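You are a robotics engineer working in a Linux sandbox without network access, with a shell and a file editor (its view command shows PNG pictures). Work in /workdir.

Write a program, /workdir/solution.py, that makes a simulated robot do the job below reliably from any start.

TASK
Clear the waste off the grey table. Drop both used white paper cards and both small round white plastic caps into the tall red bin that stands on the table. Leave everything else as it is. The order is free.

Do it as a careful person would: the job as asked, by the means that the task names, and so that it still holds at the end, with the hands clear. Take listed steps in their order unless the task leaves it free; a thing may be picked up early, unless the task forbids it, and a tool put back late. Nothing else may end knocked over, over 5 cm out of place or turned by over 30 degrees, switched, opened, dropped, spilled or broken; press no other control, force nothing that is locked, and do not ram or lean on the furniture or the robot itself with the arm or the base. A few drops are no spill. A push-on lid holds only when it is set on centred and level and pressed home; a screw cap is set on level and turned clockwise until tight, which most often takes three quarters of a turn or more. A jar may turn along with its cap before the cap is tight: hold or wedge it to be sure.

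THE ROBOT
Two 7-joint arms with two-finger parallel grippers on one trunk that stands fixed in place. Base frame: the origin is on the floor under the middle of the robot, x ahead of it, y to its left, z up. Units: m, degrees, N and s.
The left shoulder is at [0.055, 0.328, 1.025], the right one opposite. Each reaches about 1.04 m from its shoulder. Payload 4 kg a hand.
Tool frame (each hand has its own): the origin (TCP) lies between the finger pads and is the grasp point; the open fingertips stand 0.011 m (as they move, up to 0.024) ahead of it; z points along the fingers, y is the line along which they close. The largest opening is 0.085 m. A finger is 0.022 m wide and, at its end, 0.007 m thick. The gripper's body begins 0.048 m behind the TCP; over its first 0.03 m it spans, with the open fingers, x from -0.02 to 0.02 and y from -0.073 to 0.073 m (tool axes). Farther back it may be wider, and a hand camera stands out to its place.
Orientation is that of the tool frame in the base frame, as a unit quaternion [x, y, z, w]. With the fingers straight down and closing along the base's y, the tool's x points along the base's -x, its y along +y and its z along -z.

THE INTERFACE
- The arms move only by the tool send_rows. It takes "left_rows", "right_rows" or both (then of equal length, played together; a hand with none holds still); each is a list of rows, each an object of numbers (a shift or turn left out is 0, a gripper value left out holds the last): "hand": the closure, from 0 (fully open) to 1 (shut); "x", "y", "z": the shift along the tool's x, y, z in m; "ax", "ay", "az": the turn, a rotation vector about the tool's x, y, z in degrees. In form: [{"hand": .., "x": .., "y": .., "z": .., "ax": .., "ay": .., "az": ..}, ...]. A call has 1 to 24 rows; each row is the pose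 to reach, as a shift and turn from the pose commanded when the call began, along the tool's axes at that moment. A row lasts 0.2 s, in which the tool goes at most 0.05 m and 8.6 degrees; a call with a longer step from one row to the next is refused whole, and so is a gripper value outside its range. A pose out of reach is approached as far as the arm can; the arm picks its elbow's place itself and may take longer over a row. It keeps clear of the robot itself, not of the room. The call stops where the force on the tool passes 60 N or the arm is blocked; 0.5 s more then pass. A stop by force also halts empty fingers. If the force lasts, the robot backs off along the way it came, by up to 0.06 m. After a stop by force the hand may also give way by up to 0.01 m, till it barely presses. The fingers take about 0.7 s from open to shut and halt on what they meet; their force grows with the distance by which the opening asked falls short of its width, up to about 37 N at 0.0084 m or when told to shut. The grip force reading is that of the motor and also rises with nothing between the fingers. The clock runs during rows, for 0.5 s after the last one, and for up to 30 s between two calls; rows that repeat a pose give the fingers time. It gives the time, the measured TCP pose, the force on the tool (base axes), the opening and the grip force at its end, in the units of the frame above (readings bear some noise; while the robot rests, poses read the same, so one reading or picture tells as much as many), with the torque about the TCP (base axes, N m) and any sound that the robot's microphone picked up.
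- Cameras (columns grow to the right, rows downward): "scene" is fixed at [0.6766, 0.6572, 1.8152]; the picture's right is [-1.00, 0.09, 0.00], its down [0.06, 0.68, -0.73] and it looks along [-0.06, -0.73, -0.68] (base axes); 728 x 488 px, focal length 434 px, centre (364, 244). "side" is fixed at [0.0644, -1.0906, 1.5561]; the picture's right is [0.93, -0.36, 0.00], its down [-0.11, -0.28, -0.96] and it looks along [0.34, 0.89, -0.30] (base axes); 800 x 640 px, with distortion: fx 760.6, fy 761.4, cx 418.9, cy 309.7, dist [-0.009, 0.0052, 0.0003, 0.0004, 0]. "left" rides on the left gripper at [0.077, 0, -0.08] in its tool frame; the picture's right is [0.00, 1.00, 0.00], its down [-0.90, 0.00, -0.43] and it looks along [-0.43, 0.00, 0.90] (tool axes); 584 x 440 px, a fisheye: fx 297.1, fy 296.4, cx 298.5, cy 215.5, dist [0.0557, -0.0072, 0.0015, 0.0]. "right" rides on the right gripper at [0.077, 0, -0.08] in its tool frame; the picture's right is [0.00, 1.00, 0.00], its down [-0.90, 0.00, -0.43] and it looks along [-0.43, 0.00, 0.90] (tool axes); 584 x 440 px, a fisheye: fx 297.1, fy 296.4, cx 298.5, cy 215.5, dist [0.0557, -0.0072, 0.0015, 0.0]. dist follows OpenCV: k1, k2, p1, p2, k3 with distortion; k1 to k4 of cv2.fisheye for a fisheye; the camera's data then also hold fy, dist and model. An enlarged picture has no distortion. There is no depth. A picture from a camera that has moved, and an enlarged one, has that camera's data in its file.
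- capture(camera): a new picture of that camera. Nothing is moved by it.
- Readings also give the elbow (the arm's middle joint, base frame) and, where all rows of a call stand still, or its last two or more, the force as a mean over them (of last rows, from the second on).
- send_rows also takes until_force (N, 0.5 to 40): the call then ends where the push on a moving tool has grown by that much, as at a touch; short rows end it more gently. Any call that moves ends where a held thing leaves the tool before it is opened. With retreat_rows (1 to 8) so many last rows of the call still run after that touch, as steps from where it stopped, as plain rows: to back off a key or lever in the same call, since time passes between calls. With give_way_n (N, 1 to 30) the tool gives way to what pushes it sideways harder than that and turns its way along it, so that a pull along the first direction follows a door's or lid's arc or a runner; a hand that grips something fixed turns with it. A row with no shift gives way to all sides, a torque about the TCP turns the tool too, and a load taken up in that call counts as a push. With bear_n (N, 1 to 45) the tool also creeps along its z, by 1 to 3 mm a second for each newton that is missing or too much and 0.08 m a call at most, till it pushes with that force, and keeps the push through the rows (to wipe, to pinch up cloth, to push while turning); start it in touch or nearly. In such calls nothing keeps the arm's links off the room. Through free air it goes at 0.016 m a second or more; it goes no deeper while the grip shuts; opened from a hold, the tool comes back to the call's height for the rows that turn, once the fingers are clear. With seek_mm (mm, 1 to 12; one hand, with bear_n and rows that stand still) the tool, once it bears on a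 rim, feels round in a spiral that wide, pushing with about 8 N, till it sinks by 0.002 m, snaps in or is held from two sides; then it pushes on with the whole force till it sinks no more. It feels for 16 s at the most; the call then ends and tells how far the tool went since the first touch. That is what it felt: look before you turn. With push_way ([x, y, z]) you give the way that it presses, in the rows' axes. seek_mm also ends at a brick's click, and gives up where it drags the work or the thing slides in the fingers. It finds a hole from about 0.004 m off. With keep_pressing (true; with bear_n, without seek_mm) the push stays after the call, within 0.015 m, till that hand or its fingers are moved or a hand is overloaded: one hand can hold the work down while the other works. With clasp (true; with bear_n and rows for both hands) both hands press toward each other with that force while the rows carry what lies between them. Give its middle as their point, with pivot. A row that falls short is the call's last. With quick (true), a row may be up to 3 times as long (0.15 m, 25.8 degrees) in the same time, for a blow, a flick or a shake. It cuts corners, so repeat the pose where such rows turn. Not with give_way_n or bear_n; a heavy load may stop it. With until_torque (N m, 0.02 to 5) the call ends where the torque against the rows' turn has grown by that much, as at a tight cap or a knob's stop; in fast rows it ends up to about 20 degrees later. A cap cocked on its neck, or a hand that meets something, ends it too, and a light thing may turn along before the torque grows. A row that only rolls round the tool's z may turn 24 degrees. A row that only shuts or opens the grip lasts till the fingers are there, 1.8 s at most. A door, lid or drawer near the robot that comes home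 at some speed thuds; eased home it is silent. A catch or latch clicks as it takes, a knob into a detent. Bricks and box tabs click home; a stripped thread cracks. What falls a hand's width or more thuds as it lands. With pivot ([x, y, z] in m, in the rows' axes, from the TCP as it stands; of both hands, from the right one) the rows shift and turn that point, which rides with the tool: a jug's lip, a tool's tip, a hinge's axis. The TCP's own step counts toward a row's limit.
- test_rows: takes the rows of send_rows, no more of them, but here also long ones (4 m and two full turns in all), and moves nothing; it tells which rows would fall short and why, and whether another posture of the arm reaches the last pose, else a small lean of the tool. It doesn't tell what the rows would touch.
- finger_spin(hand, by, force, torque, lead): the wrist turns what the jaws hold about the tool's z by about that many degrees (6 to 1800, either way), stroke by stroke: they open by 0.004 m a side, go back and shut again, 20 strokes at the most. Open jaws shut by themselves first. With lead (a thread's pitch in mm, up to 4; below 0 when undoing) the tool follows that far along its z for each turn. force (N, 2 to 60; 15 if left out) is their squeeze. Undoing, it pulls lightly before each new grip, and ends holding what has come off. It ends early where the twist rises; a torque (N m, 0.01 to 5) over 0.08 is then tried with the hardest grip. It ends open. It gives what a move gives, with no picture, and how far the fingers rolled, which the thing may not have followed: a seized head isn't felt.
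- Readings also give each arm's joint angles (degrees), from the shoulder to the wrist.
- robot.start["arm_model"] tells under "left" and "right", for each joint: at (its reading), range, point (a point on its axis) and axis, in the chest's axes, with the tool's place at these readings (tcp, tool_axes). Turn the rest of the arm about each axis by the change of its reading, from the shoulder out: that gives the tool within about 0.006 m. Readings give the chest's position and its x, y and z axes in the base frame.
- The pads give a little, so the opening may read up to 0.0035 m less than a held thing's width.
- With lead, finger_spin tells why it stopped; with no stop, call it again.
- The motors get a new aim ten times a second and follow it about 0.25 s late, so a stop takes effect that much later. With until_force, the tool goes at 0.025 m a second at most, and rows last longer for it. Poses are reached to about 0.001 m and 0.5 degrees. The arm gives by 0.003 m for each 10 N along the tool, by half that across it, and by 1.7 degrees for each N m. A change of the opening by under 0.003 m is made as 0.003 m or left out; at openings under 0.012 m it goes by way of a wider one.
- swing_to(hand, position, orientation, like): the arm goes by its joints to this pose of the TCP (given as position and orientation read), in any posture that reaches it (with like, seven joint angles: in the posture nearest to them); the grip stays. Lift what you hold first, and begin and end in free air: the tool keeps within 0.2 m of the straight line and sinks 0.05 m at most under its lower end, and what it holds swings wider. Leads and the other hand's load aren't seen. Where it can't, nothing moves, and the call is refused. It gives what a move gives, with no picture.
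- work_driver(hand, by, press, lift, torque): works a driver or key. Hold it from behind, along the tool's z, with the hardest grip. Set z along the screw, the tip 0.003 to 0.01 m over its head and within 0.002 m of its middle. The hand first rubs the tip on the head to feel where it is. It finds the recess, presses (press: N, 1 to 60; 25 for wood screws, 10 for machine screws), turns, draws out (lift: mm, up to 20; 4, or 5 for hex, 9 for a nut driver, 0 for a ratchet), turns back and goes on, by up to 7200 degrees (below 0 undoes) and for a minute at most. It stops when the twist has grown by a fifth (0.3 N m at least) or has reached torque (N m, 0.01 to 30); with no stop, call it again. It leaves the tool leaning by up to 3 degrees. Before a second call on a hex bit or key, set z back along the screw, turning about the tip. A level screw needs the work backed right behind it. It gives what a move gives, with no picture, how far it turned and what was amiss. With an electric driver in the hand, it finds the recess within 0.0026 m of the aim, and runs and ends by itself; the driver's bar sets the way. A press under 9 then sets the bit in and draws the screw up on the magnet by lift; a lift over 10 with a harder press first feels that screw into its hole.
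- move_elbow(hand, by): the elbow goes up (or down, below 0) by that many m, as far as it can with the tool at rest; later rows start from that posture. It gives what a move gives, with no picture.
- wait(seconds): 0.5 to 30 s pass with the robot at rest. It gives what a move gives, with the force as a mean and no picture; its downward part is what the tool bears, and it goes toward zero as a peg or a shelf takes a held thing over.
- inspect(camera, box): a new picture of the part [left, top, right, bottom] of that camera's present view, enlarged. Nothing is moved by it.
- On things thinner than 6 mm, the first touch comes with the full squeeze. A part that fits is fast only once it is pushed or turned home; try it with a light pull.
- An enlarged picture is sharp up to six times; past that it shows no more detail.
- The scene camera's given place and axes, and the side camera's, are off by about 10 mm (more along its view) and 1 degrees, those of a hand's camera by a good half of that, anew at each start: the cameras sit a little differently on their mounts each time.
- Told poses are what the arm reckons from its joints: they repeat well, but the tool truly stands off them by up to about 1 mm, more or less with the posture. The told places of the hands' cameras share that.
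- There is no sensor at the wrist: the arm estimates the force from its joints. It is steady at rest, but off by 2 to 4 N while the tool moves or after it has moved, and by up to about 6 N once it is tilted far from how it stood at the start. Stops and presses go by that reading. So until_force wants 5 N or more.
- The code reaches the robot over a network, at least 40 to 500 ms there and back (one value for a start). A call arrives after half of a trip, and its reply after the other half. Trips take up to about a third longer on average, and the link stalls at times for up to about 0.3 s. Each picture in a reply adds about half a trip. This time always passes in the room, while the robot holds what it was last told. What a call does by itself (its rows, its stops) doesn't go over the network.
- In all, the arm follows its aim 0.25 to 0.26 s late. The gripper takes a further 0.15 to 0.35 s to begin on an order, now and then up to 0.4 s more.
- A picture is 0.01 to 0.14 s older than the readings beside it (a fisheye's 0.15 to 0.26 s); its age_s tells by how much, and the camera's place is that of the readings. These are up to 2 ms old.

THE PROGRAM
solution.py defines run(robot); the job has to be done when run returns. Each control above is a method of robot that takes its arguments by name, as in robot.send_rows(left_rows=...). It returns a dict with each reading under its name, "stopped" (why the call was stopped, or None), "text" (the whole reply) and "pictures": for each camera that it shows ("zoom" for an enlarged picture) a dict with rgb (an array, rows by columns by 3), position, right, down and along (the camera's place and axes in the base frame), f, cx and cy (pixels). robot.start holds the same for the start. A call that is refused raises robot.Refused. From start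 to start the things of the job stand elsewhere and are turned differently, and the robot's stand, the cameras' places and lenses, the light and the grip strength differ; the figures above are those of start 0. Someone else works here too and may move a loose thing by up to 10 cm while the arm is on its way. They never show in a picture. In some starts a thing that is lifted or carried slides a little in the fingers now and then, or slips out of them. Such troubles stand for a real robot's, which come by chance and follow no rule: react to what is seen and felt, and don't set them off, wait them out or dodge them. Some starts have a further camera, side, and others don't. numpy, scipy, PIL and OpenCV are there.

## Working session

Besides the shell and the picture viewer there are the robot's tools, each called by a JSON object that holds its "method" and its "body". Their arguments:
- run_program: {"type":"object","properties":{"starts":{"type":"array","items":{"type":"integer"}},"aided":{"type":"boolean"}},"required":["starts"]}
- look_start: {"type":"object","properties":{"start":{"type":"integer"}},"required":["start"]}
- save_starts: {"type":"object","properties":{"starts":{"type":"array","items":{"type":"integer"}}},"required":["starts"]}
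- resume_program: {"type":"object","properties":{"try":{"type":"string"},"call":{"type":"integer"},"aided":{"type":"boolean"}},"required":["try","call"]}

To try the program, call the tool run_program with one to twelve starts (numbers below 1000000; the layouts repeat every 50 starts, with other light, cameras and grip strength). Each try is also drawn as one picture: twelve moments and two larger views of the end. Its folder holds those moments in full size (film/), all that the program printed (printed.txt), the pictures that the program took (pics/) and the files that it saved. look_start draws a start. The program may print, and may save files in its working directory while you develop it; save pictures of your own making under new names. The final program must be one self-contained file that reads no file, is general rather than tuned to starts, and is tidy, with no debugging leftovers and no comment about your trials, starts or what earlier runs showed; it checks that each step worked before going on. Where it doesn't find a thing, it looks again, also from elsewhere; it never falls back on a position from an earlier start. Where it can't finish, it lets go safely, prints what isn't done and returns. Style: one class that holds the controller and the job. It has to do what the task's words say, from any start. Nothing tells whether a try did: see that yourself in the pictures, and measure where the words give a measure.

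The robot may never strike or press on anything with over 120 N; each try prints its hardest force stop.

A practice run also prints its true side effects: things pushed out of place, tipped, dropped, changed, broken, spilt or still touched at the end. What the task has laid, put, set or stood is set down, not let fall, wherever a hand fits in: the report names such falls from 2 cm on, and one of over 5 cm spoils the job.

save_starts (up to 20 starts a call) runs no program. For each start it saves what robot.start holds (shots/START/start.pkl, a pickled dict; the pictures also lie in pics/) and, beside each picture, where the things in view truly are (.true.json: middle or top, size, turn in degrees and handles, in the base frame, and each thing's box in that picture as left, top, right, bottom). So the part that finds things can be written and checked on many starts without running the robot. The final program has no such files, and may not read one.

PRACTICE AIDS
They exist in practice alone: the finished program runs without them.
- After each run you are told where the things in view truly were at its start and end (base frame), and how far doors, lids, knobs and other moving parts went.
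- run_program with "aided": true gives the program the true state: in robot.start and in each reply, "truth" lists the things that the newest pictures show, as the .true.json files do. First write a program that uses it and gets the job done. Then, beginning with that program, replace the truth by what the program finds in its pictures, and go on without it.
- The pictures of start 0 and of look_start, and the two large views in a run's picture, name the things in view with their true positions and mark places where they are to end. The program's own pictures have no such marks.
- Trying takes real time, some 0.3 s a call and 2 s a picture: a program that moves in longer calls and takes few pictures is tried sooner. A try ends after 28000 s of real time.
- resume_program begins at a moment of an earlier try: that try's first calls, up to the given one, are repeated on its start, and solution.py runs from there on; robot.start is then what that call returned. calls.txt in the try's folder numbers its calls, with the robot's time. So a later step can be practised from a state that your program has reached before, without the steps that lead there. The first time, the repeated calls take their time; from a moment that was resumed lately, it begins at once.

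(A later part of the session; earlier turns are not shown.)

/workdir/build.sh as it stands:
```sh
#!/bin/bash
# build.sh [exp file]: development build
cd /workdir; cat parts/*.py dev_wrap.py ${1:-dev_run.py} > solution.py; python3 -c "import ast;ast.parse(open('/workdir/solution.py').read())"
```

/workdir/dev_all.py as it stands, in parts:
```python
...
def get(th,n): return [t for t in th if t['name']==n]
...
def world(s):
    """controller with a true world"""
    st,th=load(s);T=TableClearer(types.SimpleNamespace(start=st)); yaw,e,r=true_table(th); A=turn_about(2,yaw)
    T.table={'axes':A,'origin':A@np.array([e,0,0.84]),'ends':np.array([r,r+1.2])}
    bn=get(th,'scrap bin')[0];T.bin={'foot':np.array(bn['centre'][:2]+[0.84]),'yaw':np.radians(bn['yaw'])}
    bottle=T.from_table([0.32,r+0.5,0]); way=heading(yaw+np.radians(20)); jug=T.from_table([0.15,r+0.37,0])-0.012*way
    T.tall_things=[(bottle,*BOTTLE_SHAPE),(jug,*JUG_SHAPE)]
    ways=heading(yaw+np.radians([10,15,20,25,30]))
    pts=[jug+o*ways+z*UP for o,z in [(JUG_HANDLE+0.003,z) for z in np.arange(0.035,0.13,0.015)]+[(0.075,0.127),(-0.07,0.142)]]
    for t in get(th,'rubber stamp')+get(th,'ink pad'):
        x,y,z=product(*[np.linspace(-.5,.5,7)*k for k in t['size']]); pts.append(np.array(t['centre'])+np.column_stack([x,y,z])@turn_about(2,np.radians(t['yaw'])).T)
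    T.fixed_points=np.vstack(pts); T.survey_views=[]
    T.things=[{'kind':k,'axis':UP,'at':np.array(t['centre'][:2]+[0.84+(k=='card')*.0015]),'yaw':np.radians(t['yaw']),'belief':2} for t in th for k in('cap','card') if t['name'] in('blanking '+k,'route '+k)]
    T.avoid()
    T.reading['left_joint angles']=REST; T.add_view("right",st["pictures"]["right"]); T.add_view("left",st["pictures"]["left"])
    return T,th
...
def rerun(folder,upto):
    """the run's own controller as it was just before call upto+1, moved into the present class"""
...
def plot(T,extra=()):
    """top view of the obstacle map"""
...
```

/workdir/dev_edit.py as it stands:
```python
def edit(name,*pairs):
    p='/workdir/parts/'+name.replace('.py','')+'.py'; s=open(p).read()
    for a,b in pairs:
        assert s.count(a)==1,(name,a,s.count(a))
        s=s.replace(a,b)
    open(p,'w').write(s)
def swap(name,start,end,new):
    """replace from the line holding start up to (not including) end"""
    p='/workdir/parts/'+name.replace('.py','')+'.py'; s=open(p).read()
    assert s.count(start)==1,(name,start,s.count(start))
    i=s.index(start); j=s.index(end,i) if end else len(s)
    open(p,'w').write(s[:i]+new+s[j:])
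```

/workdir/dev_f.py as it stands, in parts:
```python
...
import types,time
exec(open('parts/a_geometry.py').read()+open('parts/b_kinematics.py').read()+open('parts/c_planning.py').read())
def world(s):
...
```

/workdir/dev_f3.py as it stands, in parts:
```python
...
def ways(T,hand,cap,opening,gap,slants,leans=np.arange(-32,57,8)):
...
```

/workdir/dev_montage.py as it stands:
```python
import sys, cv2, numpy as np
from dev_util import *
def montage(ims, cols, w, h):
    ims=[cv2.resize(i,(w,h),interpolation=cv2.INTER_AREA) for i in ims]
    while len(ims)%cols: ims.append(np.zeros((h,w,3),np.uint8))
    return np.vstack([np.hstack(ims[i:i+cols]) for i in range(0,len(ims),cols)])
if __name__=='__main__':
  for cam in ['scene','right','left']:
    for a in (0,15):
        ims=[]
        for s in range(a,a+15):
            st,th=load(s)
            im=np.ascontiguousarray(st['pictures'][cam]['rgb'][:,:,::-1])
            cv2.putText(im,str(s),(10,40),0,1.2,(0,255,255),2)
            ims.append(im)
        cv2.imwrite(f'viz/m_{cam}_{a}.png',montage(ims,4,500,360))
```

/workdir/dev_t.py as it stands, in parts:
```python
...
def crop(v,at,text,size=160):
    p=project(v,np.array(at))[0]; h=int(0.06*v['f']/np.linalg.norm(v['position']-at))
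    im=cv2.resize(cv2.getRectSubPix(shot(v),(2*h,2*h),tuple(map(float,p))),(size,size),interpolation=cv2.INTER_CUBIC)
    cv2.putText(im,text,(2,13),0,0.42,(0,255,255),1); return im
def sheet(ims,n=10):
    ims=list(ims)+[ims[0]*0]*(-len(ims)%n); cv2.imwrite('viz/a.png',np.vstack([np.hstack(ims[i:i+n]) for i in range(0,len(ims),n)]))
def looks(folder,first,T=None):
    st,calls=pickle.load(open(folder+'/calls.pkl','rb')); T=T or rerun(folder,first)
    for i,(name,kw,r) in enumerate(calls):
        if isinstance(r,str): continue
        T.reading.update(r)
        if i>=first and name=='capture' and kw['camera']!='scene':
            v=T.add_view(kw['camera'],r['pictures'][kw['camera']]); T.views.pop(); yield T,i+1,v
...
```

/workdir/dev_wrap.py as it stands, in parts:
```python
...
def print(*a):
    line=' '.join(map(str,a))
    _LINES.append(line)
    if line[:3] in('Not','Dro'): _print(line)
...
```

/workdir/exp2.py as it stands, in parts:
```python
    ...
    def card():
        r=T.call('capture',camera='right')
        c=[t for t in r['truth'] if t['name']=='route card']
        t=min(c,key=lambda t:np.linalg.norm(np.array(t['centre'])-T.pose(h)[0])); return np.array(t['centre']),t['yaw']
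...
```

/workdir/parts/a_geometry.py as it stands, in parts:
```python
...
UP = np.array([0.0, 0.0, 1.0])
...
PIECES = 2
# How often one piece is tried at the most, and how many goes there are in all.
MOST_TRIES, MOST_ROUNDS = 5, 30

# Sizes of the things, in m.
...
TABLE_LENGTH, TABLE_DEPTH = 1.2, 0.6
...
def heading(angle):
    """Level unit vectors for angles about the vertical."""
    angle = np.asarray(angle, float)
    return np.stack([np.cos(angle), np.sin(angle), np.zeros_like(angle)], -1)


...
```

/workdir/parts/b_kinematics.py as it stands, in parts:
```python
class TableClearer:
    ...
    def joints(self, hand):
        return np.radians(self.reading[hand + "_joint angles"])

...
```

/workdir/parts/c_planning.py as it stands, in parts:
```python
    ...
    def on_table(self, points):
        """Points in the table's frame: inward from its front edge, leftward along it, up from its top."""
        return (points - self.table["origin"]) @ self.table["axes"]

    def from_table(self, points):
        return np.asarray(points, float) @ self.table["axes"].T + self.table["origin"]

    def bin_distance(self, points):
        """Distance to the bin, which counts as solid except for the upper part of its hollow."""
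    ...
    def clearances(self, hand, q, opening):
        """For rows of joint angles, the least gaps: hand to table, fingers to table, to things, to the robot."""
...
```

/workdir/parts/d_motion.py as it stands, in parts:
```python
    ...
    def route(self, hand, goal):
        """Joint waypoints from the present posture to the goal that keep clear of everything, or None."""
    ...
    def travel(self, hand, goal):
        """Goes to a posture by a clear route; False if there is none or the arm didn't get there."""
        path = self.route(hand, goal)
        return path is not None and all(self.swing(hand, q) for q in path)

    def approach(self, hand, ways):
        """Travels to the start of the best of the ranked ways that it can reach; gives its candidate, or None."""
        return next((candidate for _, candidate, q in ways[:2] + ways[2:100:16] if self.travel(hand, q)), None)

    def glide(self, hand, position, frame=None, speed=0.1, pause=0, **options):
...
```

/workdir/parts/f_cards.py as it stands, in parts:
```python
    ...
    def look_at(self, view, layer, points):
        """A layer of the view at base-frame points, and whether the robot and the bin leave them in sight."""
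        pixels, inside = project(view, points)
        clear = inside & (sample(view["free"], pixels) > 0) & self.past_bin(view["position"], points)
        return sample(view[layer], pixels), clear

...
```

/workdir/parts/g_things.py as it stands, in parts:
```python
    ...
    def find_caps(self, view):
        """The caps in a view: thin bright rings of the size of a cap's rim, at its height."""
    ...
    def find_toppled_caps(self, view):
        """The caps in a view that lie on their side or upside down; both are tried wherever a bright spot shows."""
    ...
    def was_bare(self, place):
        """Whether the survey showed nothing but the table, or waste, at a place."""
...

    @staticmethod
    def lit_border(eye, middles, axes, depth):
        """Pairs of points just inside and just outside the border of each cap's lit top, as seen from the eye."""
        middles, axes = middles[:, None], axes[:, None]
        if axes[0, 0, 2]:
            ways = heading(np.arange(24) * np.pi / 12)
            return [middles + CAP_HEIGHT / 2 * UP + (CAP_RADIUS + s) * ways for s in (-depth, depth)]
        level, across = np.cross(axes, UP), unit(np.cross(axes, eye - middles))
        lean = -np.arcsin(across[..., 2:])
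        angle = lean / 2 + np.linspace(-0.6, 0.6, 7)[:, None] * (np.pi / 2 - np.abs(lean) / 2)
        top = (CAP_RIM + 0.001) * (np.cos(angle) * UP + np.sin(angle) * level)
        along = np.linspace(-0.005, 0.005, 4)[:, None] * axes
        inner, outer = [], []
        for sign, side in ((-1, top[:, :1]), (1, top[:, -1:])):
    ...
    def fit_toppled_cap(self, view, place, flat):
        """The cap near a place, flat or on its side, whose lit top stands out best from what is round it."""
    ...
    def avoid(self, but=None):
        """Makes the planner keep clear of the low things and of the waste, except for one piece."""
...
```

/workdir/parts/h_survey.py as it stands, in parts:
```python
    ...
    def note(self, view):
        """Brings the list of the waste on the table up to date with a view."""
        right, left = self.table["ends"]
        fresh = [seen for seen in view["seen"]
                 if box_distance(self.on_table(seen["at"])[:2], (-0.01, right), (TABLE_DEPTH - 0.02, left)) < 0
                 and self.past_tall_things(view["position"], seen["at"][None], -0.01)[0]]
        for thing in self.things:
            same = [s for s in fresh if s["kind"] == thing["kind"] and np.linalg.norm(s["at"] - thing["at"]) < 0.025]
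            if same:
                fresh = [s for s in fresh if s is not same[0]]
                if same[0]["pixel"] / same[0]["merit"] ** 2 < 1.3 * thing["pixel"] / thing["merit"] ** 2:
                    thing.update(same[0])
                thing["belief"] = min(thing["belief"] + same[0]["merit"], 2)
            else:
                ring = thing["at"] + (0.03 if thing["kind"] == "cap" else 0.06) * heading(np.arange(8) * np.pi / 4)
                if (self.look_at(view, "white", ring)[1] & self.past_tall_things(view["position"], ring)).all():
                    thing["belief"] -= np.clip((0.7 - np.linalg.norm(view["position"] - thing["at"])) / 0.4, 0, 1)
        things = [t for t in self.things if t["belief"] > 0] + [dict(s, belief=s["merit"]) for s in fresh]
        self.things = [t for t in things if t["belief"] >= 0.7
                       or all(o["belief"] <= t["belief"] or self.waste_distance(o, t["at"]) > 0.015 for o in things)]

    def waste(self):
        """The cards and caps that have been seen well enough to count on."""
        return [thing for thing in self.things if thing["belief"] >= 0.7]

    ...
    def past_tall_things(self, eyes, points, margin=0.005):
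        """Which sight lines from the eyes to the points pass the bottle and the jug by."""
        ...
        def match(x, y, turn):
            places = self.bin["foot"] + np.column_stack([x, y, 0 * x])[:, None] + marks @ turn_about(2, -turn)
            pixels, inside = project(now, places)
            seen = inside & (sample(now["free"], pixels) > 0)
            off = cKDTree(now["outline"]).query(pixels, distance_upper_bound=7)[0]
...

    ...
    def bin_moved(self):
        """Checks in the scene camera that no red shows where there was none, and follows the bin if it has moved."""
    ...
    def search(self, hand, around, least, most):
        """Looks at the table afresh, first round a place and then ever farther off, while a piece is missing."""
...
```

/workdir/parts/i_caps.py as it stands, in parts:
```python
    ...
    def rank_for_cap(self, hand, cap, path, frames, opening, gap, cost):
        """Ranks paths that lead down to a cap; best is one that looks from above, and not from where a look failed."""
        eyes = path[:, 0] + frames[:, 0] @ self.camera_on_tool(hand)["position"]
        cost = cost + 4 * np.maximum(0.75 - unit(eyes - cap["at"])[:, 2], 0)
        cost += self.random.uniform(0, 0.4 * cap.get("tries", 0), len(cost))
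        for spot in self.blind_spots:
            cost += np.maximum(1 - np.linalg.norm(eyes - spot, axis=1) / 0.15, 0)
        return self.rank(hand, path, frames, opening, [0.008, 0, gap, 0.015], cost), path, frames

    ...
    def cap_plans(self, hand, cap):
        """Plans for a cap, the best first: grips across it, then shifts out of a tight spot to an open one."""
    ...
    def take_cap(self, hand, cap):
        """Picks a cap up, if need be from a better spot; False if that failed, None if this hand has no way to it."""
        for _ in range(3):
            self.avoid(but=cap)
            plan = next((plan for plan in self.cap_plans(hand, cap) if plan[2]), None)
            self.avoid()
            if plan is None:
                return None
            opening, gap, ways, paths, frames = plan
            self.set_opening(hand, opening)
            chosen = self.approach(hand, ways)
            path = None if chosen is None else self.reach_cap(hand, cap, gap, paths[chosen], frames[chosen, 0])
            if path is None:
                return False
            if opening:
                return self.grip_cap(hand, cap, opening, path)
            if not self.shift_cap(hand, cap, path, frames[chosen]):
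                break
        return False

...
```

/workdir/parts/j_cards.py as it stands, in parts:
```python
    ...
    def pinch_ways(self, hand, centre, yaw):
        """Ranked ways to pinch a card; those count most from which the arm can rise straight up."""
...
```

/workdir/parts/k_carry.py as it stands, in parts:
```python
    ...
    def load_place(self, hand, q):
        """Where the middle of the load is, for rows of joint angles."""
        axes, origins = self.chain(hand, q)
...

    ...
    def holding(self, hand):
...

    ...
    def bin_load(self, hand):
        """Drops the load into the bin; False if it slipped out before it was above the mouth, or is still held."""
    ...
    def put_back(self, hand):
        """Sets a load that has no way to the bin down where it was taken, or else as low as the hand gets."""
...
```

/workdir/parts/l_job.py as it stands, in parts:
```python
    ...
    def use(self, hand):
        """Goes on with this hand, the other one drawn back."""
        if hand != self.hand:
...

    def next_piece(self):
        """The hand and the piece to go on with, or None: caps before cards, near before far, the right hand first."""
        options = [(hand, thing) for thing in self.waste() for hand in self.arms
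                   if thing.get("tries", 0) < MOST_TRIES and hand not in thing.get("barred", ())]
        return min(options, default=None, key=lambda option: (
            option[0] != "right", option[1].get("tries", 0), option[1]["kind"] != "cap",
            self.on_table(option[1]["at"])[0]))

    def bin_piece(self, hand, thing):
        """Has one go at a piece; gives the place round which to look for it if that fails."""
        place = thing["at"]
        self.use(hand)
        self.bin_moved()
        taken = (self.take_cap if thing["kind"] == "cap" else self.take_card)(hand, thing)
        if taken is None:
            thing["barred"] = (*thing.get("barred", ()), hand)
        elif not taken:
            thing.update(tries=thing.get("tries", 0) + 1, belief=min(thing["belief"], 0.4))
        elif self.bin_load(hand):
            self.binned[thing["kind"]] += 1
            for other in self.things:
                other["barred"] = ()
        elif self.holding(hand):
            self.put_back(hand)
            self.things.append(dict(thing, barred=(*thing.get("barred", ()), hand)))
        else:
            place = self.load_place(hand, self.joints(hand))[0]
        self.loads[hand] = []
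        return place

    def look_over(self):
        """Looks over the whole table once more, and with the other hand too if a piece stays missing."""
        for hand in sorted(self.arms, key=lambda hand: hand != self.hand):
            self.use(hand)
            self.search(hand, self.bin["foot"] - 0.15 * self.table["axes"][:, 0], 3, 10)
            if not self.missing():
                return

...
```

```bash
cd /workdir && cat > dev_j.py <<'EOF'
from dev_t import *
import re
ims=[]
for folder,at,first,last in (('runs/037_start171',[0.688,-0.843,0.858],132,999),('runs/037_start172',[0.231,-0.627,0.86],64,105),('runs/037_start172',[0.252,-0.659,0.86],118,285),('runs/037_start169',[0.417,-0.322,0.86],124,160)):
    row=[]; at=np.array(at); n=int(re.search(r'feel_table call=(\d+)',open(folder+'/trace.txt').read()).group(1))
    for T,i,v in looks(folder,n):
        if first<i<last and np.linalg.norm(v['position']-at)<0.75 and T.look_at(v,'white',at[None])[1][0]:
            f=[T.fit_toppled_cap(v,at,fl) for fl in (True,False)]; s=max(f,key=lambda c:c['merit'])
            got=[c for c in T.find_toppled_caps(v) if np.linalg.norm(c['at'][:2]-at[:2])<0.02]
            row.append(crop(v,at,'%d m%.2f b%d t%d g%d'%(i,s['merit'],T.was_bare(s['at']),T.past_tall_things(v['position'],s['at'][None]+0.02*UP,0)[0],len(got)),140))
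    print(len(row),T.on_table(at)); row=row[:20]; ims+=row+[row[0]*0]*(-len(row)%10) if row else []
sheet(ims)
EOF
python dev_j.py
```

```text
2 [ 0.582  -0.1084  0.0176]
8 [ 0.1044 -0.2789  0.0198]
10 [ 0.1419 -0.2867  0.0198]
4 [ 0.017  -0.3238  0.0196]
```

View /workdir/viz/a.png

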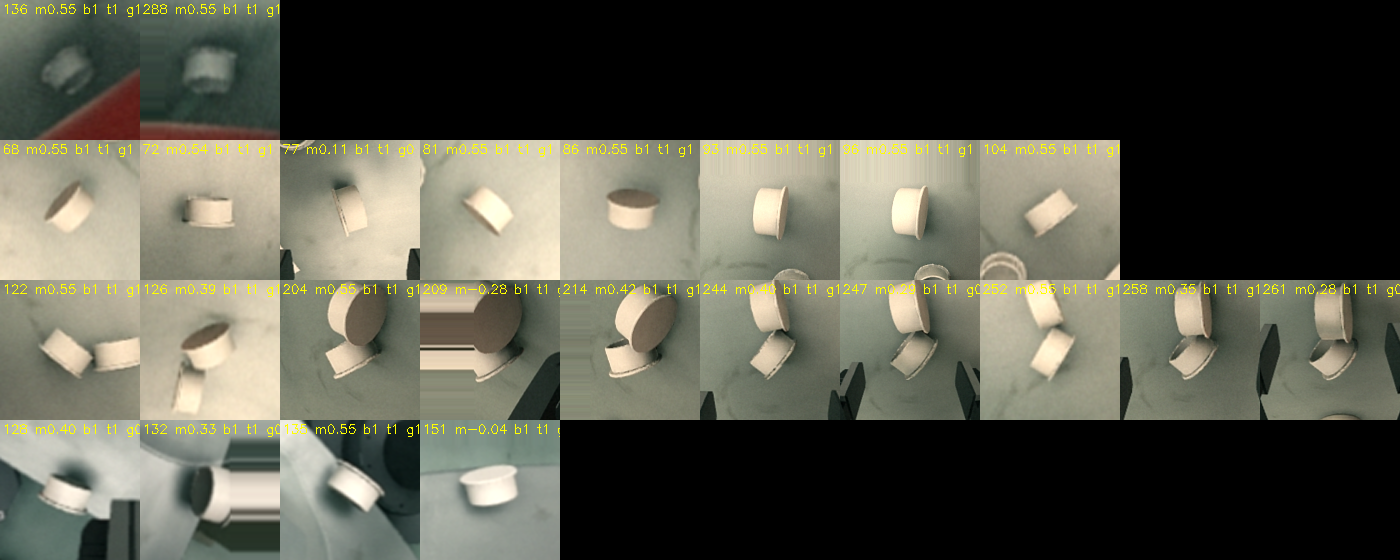

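```bash
cd /workdir && python - <<'EOF'
from dev_edit import *
edit('h_survey',("(TABLE_DEPTH - 0.02, left)) < 0","(TABLE_DEPTH - 0.01, left)) < 0"))
EOF
cat > dev_j.py <<'EOF'
from dev_t import *
import re
folder='runs/037_start171'; n=int(re.search(r'feel_table call=(\d+)',open(folder+'/trace.txt').read()).group(1))
T=rerun(folder,n); T.things=[]; plot(T)
for u,v in ((0.58,-0.108),(0.58,-0.2),(0.58,-0.35),(0.55,-0.108),(0.5,-0.16)):
    cap={'kind':'cap','at':T.from_table([u,v,0]),'axis':heading(0.3),'belief':2}; T.things=[cap]; T.avoid(but=cap); t=time.time()
    plan=next((p for p in T.cap_plans('right',cap) if p[2]),None)
    print(u,v,T.bin_distance(cap['at'][None]+0.02*UP).round(3),None if plan is None else (plan[0],plan[1],len(plan[2])),round(time.time()-t,1))
EOF
python dev_j.py
```

```text
0.58 -0.108 [0.073] None 2.1
0.58 -0.2 [0.091] (0.0, 0.004, 361) 1.8
0.58 -0.35 [0.208] (0.056, 0.008, 22) 0.1
0.55 -0.108 [0.043] None 1.6
0.5 -0.16 [0.003] None 15.4
```

```bash
cd /workdir && ./build.sh
rm -rf runs/01* runs/020* runs/021* runs/022* 2>/dev/null
```

```text
(no output)
```

{"method": "run_program", "body": {"starts": [174,175,176,177,178,179]}}

```text
start 174: the program ran to its end; ended at 417 s after 223 calls; force stops 0; side effects: none; picture: runs/038_start174/film.png
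truly, at the start (base frame, m): blanking cap middle [0.718, -0.194, 0.85], turned -10.0 degrees; scrap bin middle [0.72, 0.02, 1.05], turned -180.0 degrees; blanking cap middle [0.439, -0.281, 0.85], turned -77.0 degrees; route card middle [0.438, 0.158, 0.841], turned -80.0 degrees; route card middle [0.478, -0.053, 0.841], turned -79.0 degrees; measuring jug middle [0.55, -0.48, 0.912], turned 20.0 degrees; rubber stamp middle [0.55, 0.29, 0.879], turned -90.0 degrees; bottle cap middle [0.72, -0.35, 1.023], turned -90.0 degrees; gear oil bottle middle [0.72, -0.35, 0.934], turned -90.0 degrees; ink pad middle [0.7, 0.27, 0.848], turned -180.0 degrees
truly, at the end (base frame, m): blanking cap middle [0.749, 0.044, 0.854], turned 147.0 degrees; scrap bin middle [0.72, 0.02, 1.05], turned -180.0 degrees; blanking cap middle [0.772, -0.041, 0.864], turned 2.0 degrees; route card middle [0.662, 0.063, 0.845], turned -55.0 degrees; route card middle [0.714, 0.011, 0.859], turned 76.0 degrees
  [149 swing_to] REFUSED it found no way there; nothing moved
search call=220 t=407 cpu=4.6  -> None []
Dropped into the bin: 2 cards and 2 caps.

start 175: the program ran to its end; ended at 355 s after 198 calls; force stops 0; side effects: none; picture: runs/038_start175/film.png
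truly, at the start (base frame, m): blanking cap middle [0.48, -0.025, 0.85], turned 174.0 degrees; scrap bin middle [0.77, 0.056, 1.05], turned -180.0 degrees; blanking cap middle [0.853, -0.155, 0.85], turned -63.0 degrees; route card middle [0.514, 0.154, 0.841], turned 77.0 degrees; route card middle [0.557, -0.045, 0.841], turned 92.0 degrees; measuring jug middle [0.6, -0.43, 0.912], turned 20.0 degrees; rubber stamp middle [0.6, 0.326, 0.879], turned -90.0 degrees; bottle cap middle [0.77, -0.3, 1.023], turned -90.0 degrees
truly, at the end (base frame, m): 
search call=197 t=350 cpu=4.9  -> None []
Dropped into the bin: 2 cards and 2 caps.

start 176: the program ran to its end; ended at 393 s after 203 calls; force stops 0; side effects: none; picture: runs/038_start176/film.png
truly, at the start (base frame, m): blanking cap middle [0.526, -0.102, 0.85], turned 16.0 degrees; scrap bin middle [0.72, 0.105, 1.05], turned -180.0 degrees; blanking cap middle [0.811, -0.11, 0.85], turned 116.0 degrees; route card middle [0.45, 0.113, 0.841], turned 173.0 degrees; route card middle [0.472, -0.009, 0.841], turned -172.0 degrees; measuring jug middle [0.55, -0.38, 0.912], turned 20.0 degrees; rubber stamp middle [0.55, 0.375, 0.879], turned -90.0 degrees; bottle cap middle [0.72, -0.25, 1.023], turned -90.0 degrees; gear oil bottle middle [0.72, -0.25, 0.934], turned -90.0 degrees; scrap tin middle [0.55, -0.62, 0.865], turned 180.0 degrees; ink pad middle [0.7, 0.355, 0.848], turned -180.0 degrees
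truly, at the end (base frame, m): blanking cap middle [0.656, 0.051, 0.854], turned 146.0 degrees; scrap bin middle [0.72, 0.105, 1.05], turned 180.0 degrees; blanking cap middle [0.676, 0.131, 0.854], turned 131.0 degrees; route card middle [0.43, 0.141, 0.841], turned 173.0 degrees; route card middle [0.715, 0.047, 0.845], turned -93.0 degrees
take_card call=117 t=211 cpu=10.8 [[0.428, 0.141]] -> False 
search call=121 t=221 cpu=2.4  -> None [('card', [0.47, -0.009], 2.0), ('card', [0.428, 0.141], 1.4)]
take_card call=163 t=301 cpu=2.6 [[0.428, 0.141]] -> False 
search call=168 t=314 cpu=3.1  -> None [('card', [0.428, 0.141], 1.4)]
  [172 swing_to] REFUSED it found no way there; nothing moved
take_card call=172 t=324 cpu=1.7 [[0.428, 0.141]] -> False 
search call=176 t=330 cpu=3.0  -> None [('card', [0.428, 0.141], 1.4)]
take_card call=178 t=335 cpu=2.4 [[0.428, 0.141]] -> False 
search call=182 t=341 cpu=3.0  -> None [('card', [0.428, 0.141], 1.4)]
take_card call=184 t=346 cpu=2.3 [[0.428, 0.141]] -> False 
search call=188 t=354 cpu=3.2  -> None [('card', [0.428, 0.141], 1.4)]
search call=201 t=385 cpu=5.1  -> None [('card', [0.428, 0.141], 2.0)]
Not done: 1 card(s) still on the table could not be taken.
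Dropped into the bin: 1 cards and 2 caps.

start 177: the program ran to its end; ended at 352 s after 201 calls; force stops 0; side effects: none; picture: runs/038_start177/film.png
truly, at the start (base frame, m): blanking cap middle [0.617, -0.171, 0.85], turned 171.0 degrees; scrap bin middle [0.816, 0.0, 1.05], turned -180.0 degrees; blanking cap middle [0.928, -0.221, 0.85], turned 37.0 degrees; route card middle [0.58, 0.109, 0.841], turned 106.0 degrees; route card middle [0.559, -0.062, 0.841], turned -39.0 degrees; measuring jug middle [0.6, -0.43, 0.912], turned 20.0 degrees; rubber stamp middle [0.646, 0.27, 0.879], turned -90.0 degrees; bottle cap middle [0.77, -0.3, 1.023], turned -90.0 degrees
truly, at the end (base frame, m): blanking cap middle [0.859, 0.092, 0.854], turned 65.0 degrees; scrap bin middle [0.816, 0.0, 1.05], turned -180.0 degrees; blanking cap middle [0.819, -0.01, 0.854], turned 60.0 degrees; route card middle [0.728, -0.03, 0.918], turned -152.0 degrees; route card middle [0.767, -0.005, 0.858], turned 4.0 degrees
search call=199 t=345 cpu=5.0  -> None [('cap', [0.698, -0.777], 0.7), ('card', [0.928, -0.485], 0.1)]
Dropped into the bin: 2 cards and 2 caps.

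start 178: the program ran to its end; ended at 410 s after 214 calls; force stops 0; side effects: none; picture: runs/038_start178/film.png
truly, at the start (base frame, m): blanking cap middle [0.643, -0.255, 0.85], turned 149.0 degrees; scrap bin middle [0.87, -0.056, 1.05], turned 92.0 degrees; blanking cap middle [0.513, -0.23, 0.85], turned -3.0 degrees; route card middle [0.605, 0.127, 0.841], turned -48.0 degrees; route card middle [0.551, -0.036, 0.841], turned 36.0 degrees; measuring jug middle [0.6, -0.43, 0.912], turned 20.0 degrees; rubber stamp middle [0.627, 0.27, 0.879], turned -90.0 degrees; bottle cap middle [0.77, -0.3, 1.023], turned -90.0 degrees
truly, at the end (base frame, m): blanking cap middle [0.785, -0.14, 0.863], turned 119.0 degrees; scrap bin middle [0.87, -0.056, 1.05], turned 93.0 degrees; blanking cap middle [0.964, -0.063, 0.854], turned 139.0 degrees; route card middle [0.918, -0.01, 0.848], turned -146.0 degrees; route card middle [0.924, -0.005, 0.845], turned 14.0 degrees
take_cap call=46 t=110 cpu=3.0 [[0.512, -0.23]] -> False 
search call=50 t=115 cpu=3.0  -> None [('card', [0.55, -0.036], 2.0), ('card', [0.604, 0.127], 2.0), ('cap', [0.641, -0.255], 2.0), ('cap', [0.524, -0.29], 0.9)]
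  [70 swing_to] REFUSED it found no way there; nothing moved
search call=212 t=401 cpu=5.2  -> None []
Dropped into the bin: 2 cards and 2 caps.

start 179: the program ran to its end; ended at 384 s after 203 calls; force stops 0; side effects: none; picture: runs/038_start179/film.png
truly, at the start (base frame, m): blanking cap middle [0.481, -0.089, 0.85], turned 153.0 degrees; scrap bin middle [0.803, 0.036, 1.05], turned 177.0 degrees; blanking cap middle [0.628, -0.258, 0.85], turned 135.0 degrees; route card middle [0.508, 0.19, 0.841], turned 58.0 degrees; route card middle [0.553, 0.063, 0.841], turned 2.0 degrees; measuring jug middle [0.6, -0.43, 0.912], turned 20.0 degrees; rubber stamp middle [0.6, 0.365, 0.879], turned -90.0 degrees; bottle cap middle [0.77, -0.3, 1.023], turned -90.0 degrees
truly, at the end (base frame, m): blanking cap middle [0.83, 0.138, 0.854], turned -78.0 degrees; scrap bin middle [0.803, 0.036, 1.05], turned 177.0 degrees; blanking cap middle [0.896, 0.002, 0.854], turned 178.0 degrees; route card middle [0.762, 0.054, 0.845], turned 8.0 degrees; route card middle [0.787, 0.057, 0.848], turned 1.0 degrees
search call=201 t=377 cpu=4.8  -> None []
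Dropped into the bin: 2 cards and 2 caps.
```

```bash
cd /workdir && cat parts/j_cards.py; cat > dev_tr.sh <<'EOF'
awk -v a=$2 -v b=$3 '{ if (match($0,/\[[0-9]+ /)||match($0,/call=[0-9]+/)) { s=substr($0,RSTART,RLENGTH); gsub(/[^0-9]/,"",s); if (s+0>=a && s+0<=b) print substr($0,1,150) } }' $1/trace.txt
EOF
sh dev_tr.sh runs/038_start176 100 117; sh dev_tr.sh runs/038_start176 161 184 | grep -v "swing_to\|wait"
```

```text
    # ------------------------------------------------------------------ taking a card

    def pinch_poses(self, centre, yaw):
        """Level pinches on the part of a card that juts over the table's edge: paths, axes and areas gripped."""
        angle, aside, side = product(np.radians(np.arange(-66, 67, 12)), np.arange(-0.05, 0.051, 0.01), (1, -1))
        z = heading(angle + self.table_yaw())
        across = np.cross(UP, z)
        inward, along = self.table["axes"].T[:2]
        tips = self.from_table([0, self.on_table(centre)[1], CARD_THICKNESS + 0.001]) + aside[:, None] * along
        tips -= (EDGE_GAP + 0.011 * np.abs(np.sin(angle)))[:, None] * inward
        back, wide = product(np.arange(0.001, 0.028, 0.002), np.arange(-0.01, 0.011, 0.002))
        pad = tips[:, None] - back[:, None] * z[:, None] + wide[:, None] * across[:, None]
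        area = 0.002 ** 2 * (self.waste_distance({"kind": "card", "at": centre, "yaw": yaw}, pad) < -0.002).sum(1)
        best = area.reshape(-1, 11, 2)
        best = (np.arange(11)[:, None] == (best - 1e-4 * np.abs(aside).reshape(best.shape)).argmax(1)[:, None]).ravel()
        keep = best & (area > 0.00012)
        grasp, z = tips[keep] - finger_reach(0.0) * z[keep], z[keep]
        outside = grasp - 0.05 * unit(z + inward)
        path = np.stack([outside + 0.06 * UP, outside] + [grasp + rise * UP for rise in (0, 0.07, 0.16, 0.25)], 1)
        return path, tool_frame(z, across[keep] * side[keep, None]), area[keep]

    def pinch_ways(self, hand, centre, yaw):
        """Ranked ways to pinch a card; those count most from which the arm can rise straight up."""
        path, frames, area = self.pinch_poses(centre, yaw)
        cost = 4 * (1 - np.minimum(area / 0.0005, 1)) ** 2 - 0.3 * frames[:, :, 2] @ self.table["axes"][:, 0]
        ways = []
        for poses, extra in ((6, 0.0), (4, 2.0)):
            if len(path) and len(ways) < 4:
                ways += self.rank(hand, path[:, :poses], np.repeat(frames[:, None], poses, 1), PINCH_OPENING,
                                  [0.008, 0.002, 0.012, 0.015], cost + extra, 24)
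        return ways, path, frames, area

    def card_room(self, card, centres, yaws):
        """The least gap round a card that is moved through these places (path, step) on the table."""
        x, y = product(np.linspace(-1, 1, 9) * CARD_HALF[0], np.linspace(-1, 1, 5) * CARD_HALF[1])
        points = centres[..., None, :] + np.column_stack([x, y, 0 * x]) @ np.swapaxes(turn_about(2, yaws), -1, -2)
        gap = self.thing_distance(points + 0.008 * UP)
        for thing in self.waste():
            if thing is not card:
                gap = np.minimum(gap, self.waste_distance(thing, points))
        return gap.min(-1)

    def drag_goals(self, hand, card):
        """Places at the table's edge where a card can be drawn to and pinched: (cost, centre, turn), best first."""
        along = self.on_table(card["at"])[1]
        slant = wrap(card["yaw"] - self.table_yaw(), np.pi)
        aside, turn = product(np.arange(-0.3, 0.301, 0.03), np.radians(np.arange(-60, 61, 15)))
        jut = np.abs(np.column_stack([np.cos(slant + turn), np.sin(slant + turn)])) @ CARD_HALF
        inward = np.clip(jut - 0.044, 0.016, 0.03)
        goals = self.from_table(np.column_stack([inward, along + aside, 0 * jut + CARD_THICKNESS]))
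        shares = np.linspace(0, 1, 13)
        room = self.card_room(card, card["at"] + shares[:, None] * (goals - card["at"])[:, None],
                              card["yaw"] + shares * turn[:, None])
        free = (room >= np.minimum(room[:, :1] - 0.002 + 0.02 * shares, 0.012)).all(1)
        cost = (6 * np.abs(aside) + 0.9 * np.abs(turn) + 120 * np.maximum(0.062 - jut, 0)
                + 30 * np.maximum(0.03 - room[:, -1], 0))
        found = []
        for i in np.flatnonzero(free)[np.argsort(cost[free])]:
            if len(found) >= 3 and cost[i] > found[2][0] - 0.3 or len(found) >= 8:
                break
            ways = self.pinch_ways(hand, goals[i], card["yaw"] + turn[i])[0]
            if len(ways) >= 4:
                found = sorted(found + [(cost[i] + ways[3][0], goals[i], turn[i])], key=lambda goal: goal[0])
        return found

    def drag_ways(self, hand, card, goal, turn, opening, gap):
        """Ranked ways to draw a card along, both fingertips pressing on its long axis."""
        lean, side, shift = product(np.radians([0, 12, -12, 24, -24, 36, -36]), (1, -1), (-0.012, 0.0, 0.012))
        shares = np.linspace(0, 1, 5)
        long = heading(card["yaw"] + shares * turn)
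        across = np.cross(UP, long)
        lean, side, shift = lean[:, None, None], side[:, None, None], shift[:, None, None]
        z = across * np.sin(lean) - UP * np.cos(lean)
        frames = tool_frame(z, side * across)
        touch = card["at"] + shares[:, None] * (goal - card["at"]) + shift * long
        path = touch - z * finger_reach(opening) + 0.011 * np.abs(np.sin(lean)) * UP + 0.011 * np.sign(lean) * across
        outer = self.on_table(touch[:, -1])[:, 0] - abs(long[-1] @ self.table["axes"][:, 0]) * opening / 2
        cost = (1.5 * np.abs(lean) + 0.4 * (lean * side < 0) + 8 * np.abs(shift)).ravel() + 40 * np.maximum(-outer, 0)
        path = np.concatenate([path[:, :1] + 0.06 * UP, path, path[:, -1:] + 0.06 * UP], 1)
        frames = np.concatenate([frames[:, :1], frames, frames[:, -1:]], 1)
        cost += self.random.uniform(0, 0.1 + 0.3 * card.get("tries", 0), len(cost))
        return self.rank(hand, path, frames, opening, [0.008, -0.005, gap, 0.015], cost, 24), path, frames

    def card_in_place(self, hand, card):
        """Whether the border of a card under the fingers shows where it is thought to be."""
        self.call("wait", seconds=0.5)
        self.add_view(hand, self.call("capture", camera=hand)["pictures"][hand])
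        view, (border, normals) = self.views.pop(), card_border(14, 8)
        inner, outer = (card["at"] + (border + s * normals) @ turn_about(2, card["yaw"]).T for s in (-0.004, 0.004))
        (paper, inner_clear), (ground, outer_clear) = (self.look_at(view, "white", points) for points in (inner, outer))
        clear = inner_clear & outer_clear & (self.on_table(outer)[:, 0] > 0.003)
        return clear.sum() < 5 or np.mean((paper - ground)[clear] > 0.06) > 0.6

    def drag_card(self, hand, card):
        """Draws a card part way over the table's edge; False if that failed, None if there is no way to."""
        self.avoid(but=card)
        goals, plans = self.drag_goals(hand, card), []
        for opening, gap in ((0.075, 0.012), (0.075, 0.006), (0.04, 0.008)):
            for cost, goal, turn in [] if plans else goals:
                ways, path, frames = self.drag_ways(hand, card, goal, turn, opening, gap)
                if ways:
                    plans.append((cost + ways[0][0], opening, gap, goal, turn, ways, path, frames))
        self.avoid()
        if not plans:
            return None
        _, opening, gap, goal, turn, ways, path, frames = min(plans, key=lambda plan: plan[0])
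        self.set_opening(hand, 0.0)
        chosen = self.approach(hand, ways)
        if chosen is None:
            return False
        planned, yaw = card["at"], card["yaw"]
        there = self.seen_again(hand, card, 0.02) or self.card_in_place(hand, card)
        if not there or np.linalg.norm(card["at"] - planned) > gap or abs(wrap(card["yaw"] - yaw, np.pi)) > 0.1:
            return False
        path, frames = path[chosen], frames[chosen]
        start = path[1] + card["at"] - planned
        self.set_opening(hand, opening)
        pressed = (not self.glide(hand, start + 0.008 * UP, frames[1])
                   and self.glide(hand, start - 0.008 * UP, speed=0.01, until_force=5)
                   and abs(self.pose(hand)[0][2] - start[2]) < 0.005 and self.card_in_place(hand, card))
        if pressed:
            end = np.append(path[-2, :2], self.pose(hand)[0][2])
            self.glide(hand, end, frames[-2], speed=0.04, pause=4, bear_n=9, push_way=(-UP @ frames[1]).tolist())
            card.update(at=goal, yaw=yaw + turn)
        above = self.pose(hand)[0] + 0.06 * UP
        if self.glide(hand, above):
            self.glide(hand, above)
        self.set_opening(hand, 0.0)
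        return bool(pressed) and self.seen_again(hand, card, 0.04)

    def take_card(self, hand, card):
        """Picks a card up, by way of the table's edge; False if that failed, None if this hand has no way to it."""
        for drags in range(3):
            self.avoid(but=card)
            ways, path, frames, area = self.pinch_ways(hand, card["at"], card["yaw"])
            self.avoid()
            if ways and area[ways[0][1]] > (0.0003, 0.00018, 0.00012)[drags]:
                break
            dragged = self.drag_card(hand, card) if drags < 2 else False
            if not dragged:
                return dragged
        self.set_opening(hand, PINCH_OPENING)
        chosen = self.approach(hand, ways)
        if chosen is None:
            return False
        (hover, outside, grasp, lifted), frame = path[chosen, :4], frames[chosen]
        if not self.glide(hand, outside, frame) and not self.glide(hand, grasp, frame, speed=0.025, until_force=10):
            if self.set_opening(hand, 0.0) < 0.007 and self.holding(hand):
                x, y = product((-0.042, 0, 0.042), (-0.019, 0.019))
                centres = (card["at"] + np.column_stack([x, y, 0 * x]) @ turn_about(2, card["yaw"]).T - grasp) @ frame
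                self.lift(hand, card, [(*centre, 0.029) for centre in centres], lifted, PINCH_OPENING, [outside, hover])
                return True
            self.set_opening(hand, PINCH_OPENING)
        self.glide(hand, outside, frame)
        self.glide(hand, hover, frame)
        return False
  [101 send_rows] t=184 p=[0.703, 0.097, 1.361] F=[0.8, 0.3, -1.1] op=0.0000  
  [102 swing_to] t=188 p=[0.427, 0.251, 1.335] F=[0.6, 1.3, -1.0] op=0.0000  
  [103 swing_to] t=192 p=[0.434, 0.143, 0.952] F=[0.9, 0.9, 0.8] op=0.0000  
  [104 swing_to] t=194 p=[0.46, 0.112, 0.916] F=[0.1, 1.0, 0.7] op=0.0000  
  [105 wait] t=195 p=[0.46, 0.112, 0.916] F=[0.1, 1.0, 0.6] op=0.0000  
seen_again call=106 t=195 cpu=0.1 [[0.448, 0.113]] -> True 
  [107 send_rows] t=197 p=[0.46, 0.112, 0.917] F=[0.0, 1.0, 0.6] op=0.0747  
  [108 send_rows] t=198 p=[0.46, 0.111, 0.864] F=[-0.2, 1.4, -0.3] op=0.0747  
  [109 send_rows] t=201 p=[0.46, 0.112, 0.856] F=[1.6, 0.9, 1.0] op=0.0747  stopped in row 8 (right hand): the force on the tool changed by as much as
  [110 wait] t=202 p=[0.46, 0.112, 0.856] F=[1.4, 1.1, 0.7] op=0.0747  
  [112 send_rows] t=204 p=[0.436, 0.141, 0.855] F=[1.8, -1.2, 8.2] op=0.0759  
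  [113 send_rows] t=206 p=[0.434, 0.141, 0.91] F=[0.4, 0.5, -0.5] op=0.0747  
  [114 send_rows] t=208 p=[0.434, 0.141, 0.91] F=[0.4, 0.6, -0.5] op=0.0000  
  [115 wait] t=209 p=[0.434, 0.141, 0.91] F=[0.3, 0.7, -0.3] op=0.0000  
seen_again call=116 t=209 cpu=0.2 [[0.428, 0.141]] -> True 
drag_card call=116 t=209 cpu=8.5 [[0.428, 0.141]] -> True 
  [117 send_rows] t=211 p=[0.434, 0.141, 0.91] F=[0.5, 0.5, -0.3] op=0.0348  
take_card call=117 t=211 cpu=10.8 [[0.428, 0.141]] -> False 
  [161 send_rows] t=299 p=[0.607, 0.058, 1.424] F=[0.3, 0.8, 0.3] op=0.0000  
bin_load call=161 t=299 cpu=3.7  -> True 
  [163 send_rows] t=301 p=[0.607, 0.058, 1.424] F=[0.1, 0.5, 0.0] op=0.0348  
take_card call=163 t=301 cpu=2.6 [[0.428, 0.141]] -> False 
  [164 send_rows] t=305 p=[0.607, 0.058, 1.425] F=[0.1, 0.7, 0.2] op=0.0000  
search call=168 t=314 cpu=3.1  -> None [('card', [0.428, 0.141], 1.4)]
  [170 send_rows] t=319 p=[0.469, 0.166, 1.11] F=[1.0, 0.7, 0.0] op=0.0348  
take_card call=172 t=324 cpu=1.7 [[0.428, 0.141]] -> False 
  [173 send_rows] t=326 p=[0.364, -0.029, 0.922] F=[0.0, 0.6, 0.7] op=0.0000  
search call=176 t=330 cpu=3.0  -> None [('card', [0.428, 0.141], 1.4)]
  [178 send_rows] t=335 p=[0.449, 0.153, 1.216] F=[0.1, 0.4, 0.3] op=0.0348  
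take_card call=178 t=335 cpu=2.4 [[0.428, 0.141]] -> False 
  [179 send_rows] t=338 p=[0.449, 0.153, 1.216] F=[0.2, 0.4, 0.1] op=0.0000  
search call=182 t=341 cpu=3.0  -> None [('card', [0.428, 0.141], 1.4)]
  [184 send_rows] t=346 p=[0.4, 0.126, 1.126] F=[-0.1, -0.3, 0.3] op=0.0348  
take_card call=184 t=346 cpu=2.3 [[0.428, 0.141]] -> False 
```

```bash
cd /workdir && cat > dev_j.py <<'EOF'
from dev_t import *
T=rerun('runs/038_start176',117); card=[t for t in T.waste() if t['at'][1]>0.1][0]; print(card['at'],np.degrees(card['yaw']),T.on_table(card['at']))
for hand in ('right','left'):
    T.avoid(but=card); ways,path,frames,area=T.pinch_ways(hand,card['at'],card['yaw']); T.avoid(); print(hand,len(ways),np.degrees(T.joints(hand)).round(0))
    T.reading[hand+'_opening']=0.035
    for k,(c,i,q) in list(enumerate(ways))[:3]+list(enumerate(ways))[3:100:6][:7]:
        t=time.time(); r=T.route(hand,q)
        print(k,round(c,2),i,round(area[i]*1e6),'dir',round(np.degrees(np.arctan2(frames[i][1,2],frames[i][0,2]))),np.degrees(q).round(0),T.clearances(hand,q[None],0.035).round(3),None if r is None else len(r),round(time.time()-t,1))
EOF
python dev_j.py; sh dev_tr.sh runs/038_start176 171 172
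```

```text
  [171 swing_to] t=324 p=[0.364, -0.028, 0.922] F=[-0.1, 0.6, 0.5] op=0.0348  
  [172 swing_to] REFUSED it found no way there; nothing moved
take_card call=172 t=324 cpu=1.7 [[0.428, 0.141]] -> False Traceback (most recent call last):
  File "/workdir/dev_j.py", line 2, in <module>
    T=rerun('runs/038_start176',117); card=[t for t in T.waste() if t['at'][1]>0.1][0]; print(card['at'],np.degrees(card['yaw']),T.on_table(card['at']))
                                           ~~~~~~~~~~~~~~~~~~~~~~~~~~~~~~~~~~~~~~~~^^^
IndexError: list index out of range
```

```bash
cd /workdir && sed -i "s/for t in T.waste() if t\['at'\]\[1\]>0.1\]\[0\]/for t in T.things if t['at'][1]>0.1][0]; card['belief']=2/" dev_j.py && python dev_j.py
```

```text
[0.4276 0.1409 0.8409] 173.49484817471918 [0.0291 0.1422 0.0015]
right 16 [  44.   47.  -16.   62.   12.   72. -156.]
0 2.6 10 572 dir -6 [133.  89.  69.  94.  19.  49. -29.] [[0.093 0.071 0.049 0.023]] None 0.7
1 2.64 11 572 dir -6 [133.  89.  69.  94.  19.  49. 151.] [[0.093 0.071 0.049 0.023]] None 0.6
2 2.72 10 572 dir -6 [ -50.  -90. -111.   91.   20.   48.  -29.] [[0.093 0.071 0.049 0.022]] None 0.6
3 2.75 11 572 dir -6 [ -50.  -90. -111.   91.   20.   48.  151.] [[0.093 0.071 0.049 0.022]] None 0.6
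9 3.02 10 572 dir -6 [ 133.   90.   69.   94. -161.  -49.  151.] [[0.093 0.071 0.049 0.023]] None 0.6
15 3.13 10 572 dir -6 [ -98.  -68.  163.   93.  -89. -107.  109.] [[0.093 0.071 0.049 0.037]] None 1.0
left 0 [-135.  -17.  -45.   96.  -12.   96.  -90.]
```

```bash
cd /workdir && python - <<'EOF'
from dev_edit import *
edit('d_motion',('''    def approach(self, hand, ways):
        """Travels to the start of the best of the ranked ways that it can reach; gives its candidate, or None."""
        return next((candidate for _, candidate, q in ways[:2] + ways[2:100:16] if self.travel(hand, q)), None)
''','''    @staticmethod
    def shortlist(ways):
        """The best of the ranked ways, and a spread of the others."""
        return ways[:2] + ways[2:100:16]

    def can_reach(self, hand, ways):
        """Whether there is a clear route to the start of one of the ranked ways."""
        return any(self.route(hand, q) for _, _, q in self.shortlist(ways))

    def approach(self, hand, ways):
        """Travels to the start of the best of the ranked ways that it can reach; gives its candidate, or None."""
        return next((candidate for _, candidate, q in self.shortlist(ways) if self.travel(hand, q)), None)
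'''))
edit('j_cards',("            if len(ways) >= 4:\n","            if len(ways) >= 4 and self.can_reach(hand, ways):\n"),
("                if ways:\n                    plans.append","                if self.can_reach(hand, ways):\n                    plans.append"),
("if ways and area[ways[0][1]] > (0.0003, 0.00018, 0.00012)[drags]:","if ways and area[ways[0][1]] > (0.0003, 0.00018, 0.00012)[drags] and self.can_reach(hand, ways):"),
('0.3 * card.get("tries", 0)','0.3 * card["tries"][hand]'))
edit('i_caps',("if plan[2]), None)","if self.can_reach(hand, plan[2])), None)"),('0.4 * cap.get("tries", 0)','0.4 * cap["tries"][hand]'))
edit('h_survey',('''        things = [t for t in self.things if t["belief"] > 0] + [dict(s, belief=s["merit"]) for s in fresh]
''','''        things = [t for t in self.things if t["belief"] > 0]
        things += [dict(s, belief=s["merit"], tries=dict.fromkeys(self.arms, 0)) for s in fresh]
'''))
swap('l_job','    def next_piece(self):','    def look_over','''    def next_piece(self):
        """The hand and the piece to go on with, or None: the least tried, caps before cards, near before far."""
        def order(option):
            hand, thing = option
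            return (thing["tries"][hand] + LEFT_HAND_DELAY * (hand == "left"), thing["kind"] != "cap",
                    np.linalg.norm(thing["at"] - self.arms[hand]["points"][1]))

        options = [(hand, thing) for thing in self.waste() for hand in self.arms if thing["tries"][hand] < MOST_TRIES]
        return min(options, default=None, key=order)

    def bin_piece(self, hand, thing):
        """Has one go at a piece, which counts twice if there is no way; gives the place to look for it if it fails."""
        place = thing["at"]
        self.use(hand)
        self.bin_moved()
        taken = (self.take_cap if thing["kind"] == "cap" else self.take_card)(hand, thing)
        if taken is None:
            thing["tries"][hand] += 2
        elif not taken:
            thing["tries"][hand] += 1
            thing["belief"] = min(thing["belief"], 0.4)
        elif self.bin_load(hand):
            self.binned[thing["kind"]] += 1
        elif self.holding(hand):
            self.put_back(hand)
            thing["tries"][hand] += 2
            self.things.append(thing)
        else:
            place = self.load_place(hand, self.joints(hand))[0]
        self.loads[hand] = []
        return place

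''')
edit('a_geometry',('''# How often one piece is tried at the most, and how many goes there are in all.
MOST_TRIES, MOST_ROUNDS = 5, 30
''','''# How often a hand tries one piece at the most, and how many goes there are in all.
MOST_TRIES, MOST_ROUNDS = 6, 40
# The right hand has this many tries at a piece before the left one takes turns with it.
LEFT_HAND_DELAY = 2.5
'''))
EOF
sed -i "s/'yaw':np.radians(t\['yaw'\]),'belief':2}/'yaw':np.radians(t['yaw']),'belief':2,'tries':{'left':0,'right':0}}/" dev_all.py
grep -n "barred\|\"tries\"" parts/*.py | cut -c1-110; awk 'length>120{print FILENAME":"FNR}' parts/*.py; ./build.sh
cat > dev_j.py <<'EOF'
from dev_t import *
import re
ims=[]; folder='runs/038_start177'; at=np.array([0.698,-0.777,0.86]); n=int(re.search(r'feel_table call=(\d+)',open(folder+'/trace.txt').read()).group(1))
for T,i,v in looks(folder,n):
    for s in T.find_caps(v):
        if np.linalg.norm(s['at'][:2]-at[:2])<0.04: ims.append(crop(v,at,'%d m%.2f px%.4f b%d'%(i,s['merit'],s['pixel'],T.was_bare(s['at'])),250))
f=sorted(glob.glob('runs/038_start175/film/*'))[-1]; im=cv2.imread(f); ims.append(cv2.resize(im,(375,250))); cv2.imwrite('viz/a.png',np.hstack(ims))
EOF
python dev_j.py
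```

```text
parts/i_caps.py:24:        cost += self.random.uniform(0, 0.4 * cap["tries"][hand], len(cost))
parts/j_cards.py:82:        cost += self.random.uniform(0, 0.1 + 0.3 * card["tries"][hand], len(cost))
parts/l_job.py:14:            return (thing["tries"][hand] + LEFT_HAND_DELAY * (hand == "left"), thing["kind"]
parts/l_job.py:17:        options = [(hand, thing) for thing in self.waste() for hand in self.arms if thing["t
parts/l_job.py:27:            thing["tries"][hand] += 2
parts/l_job.py:29:            thing["tries"][hand] += 1
parts/l_job.py:35:            thing["tries"][hand] += 2
```

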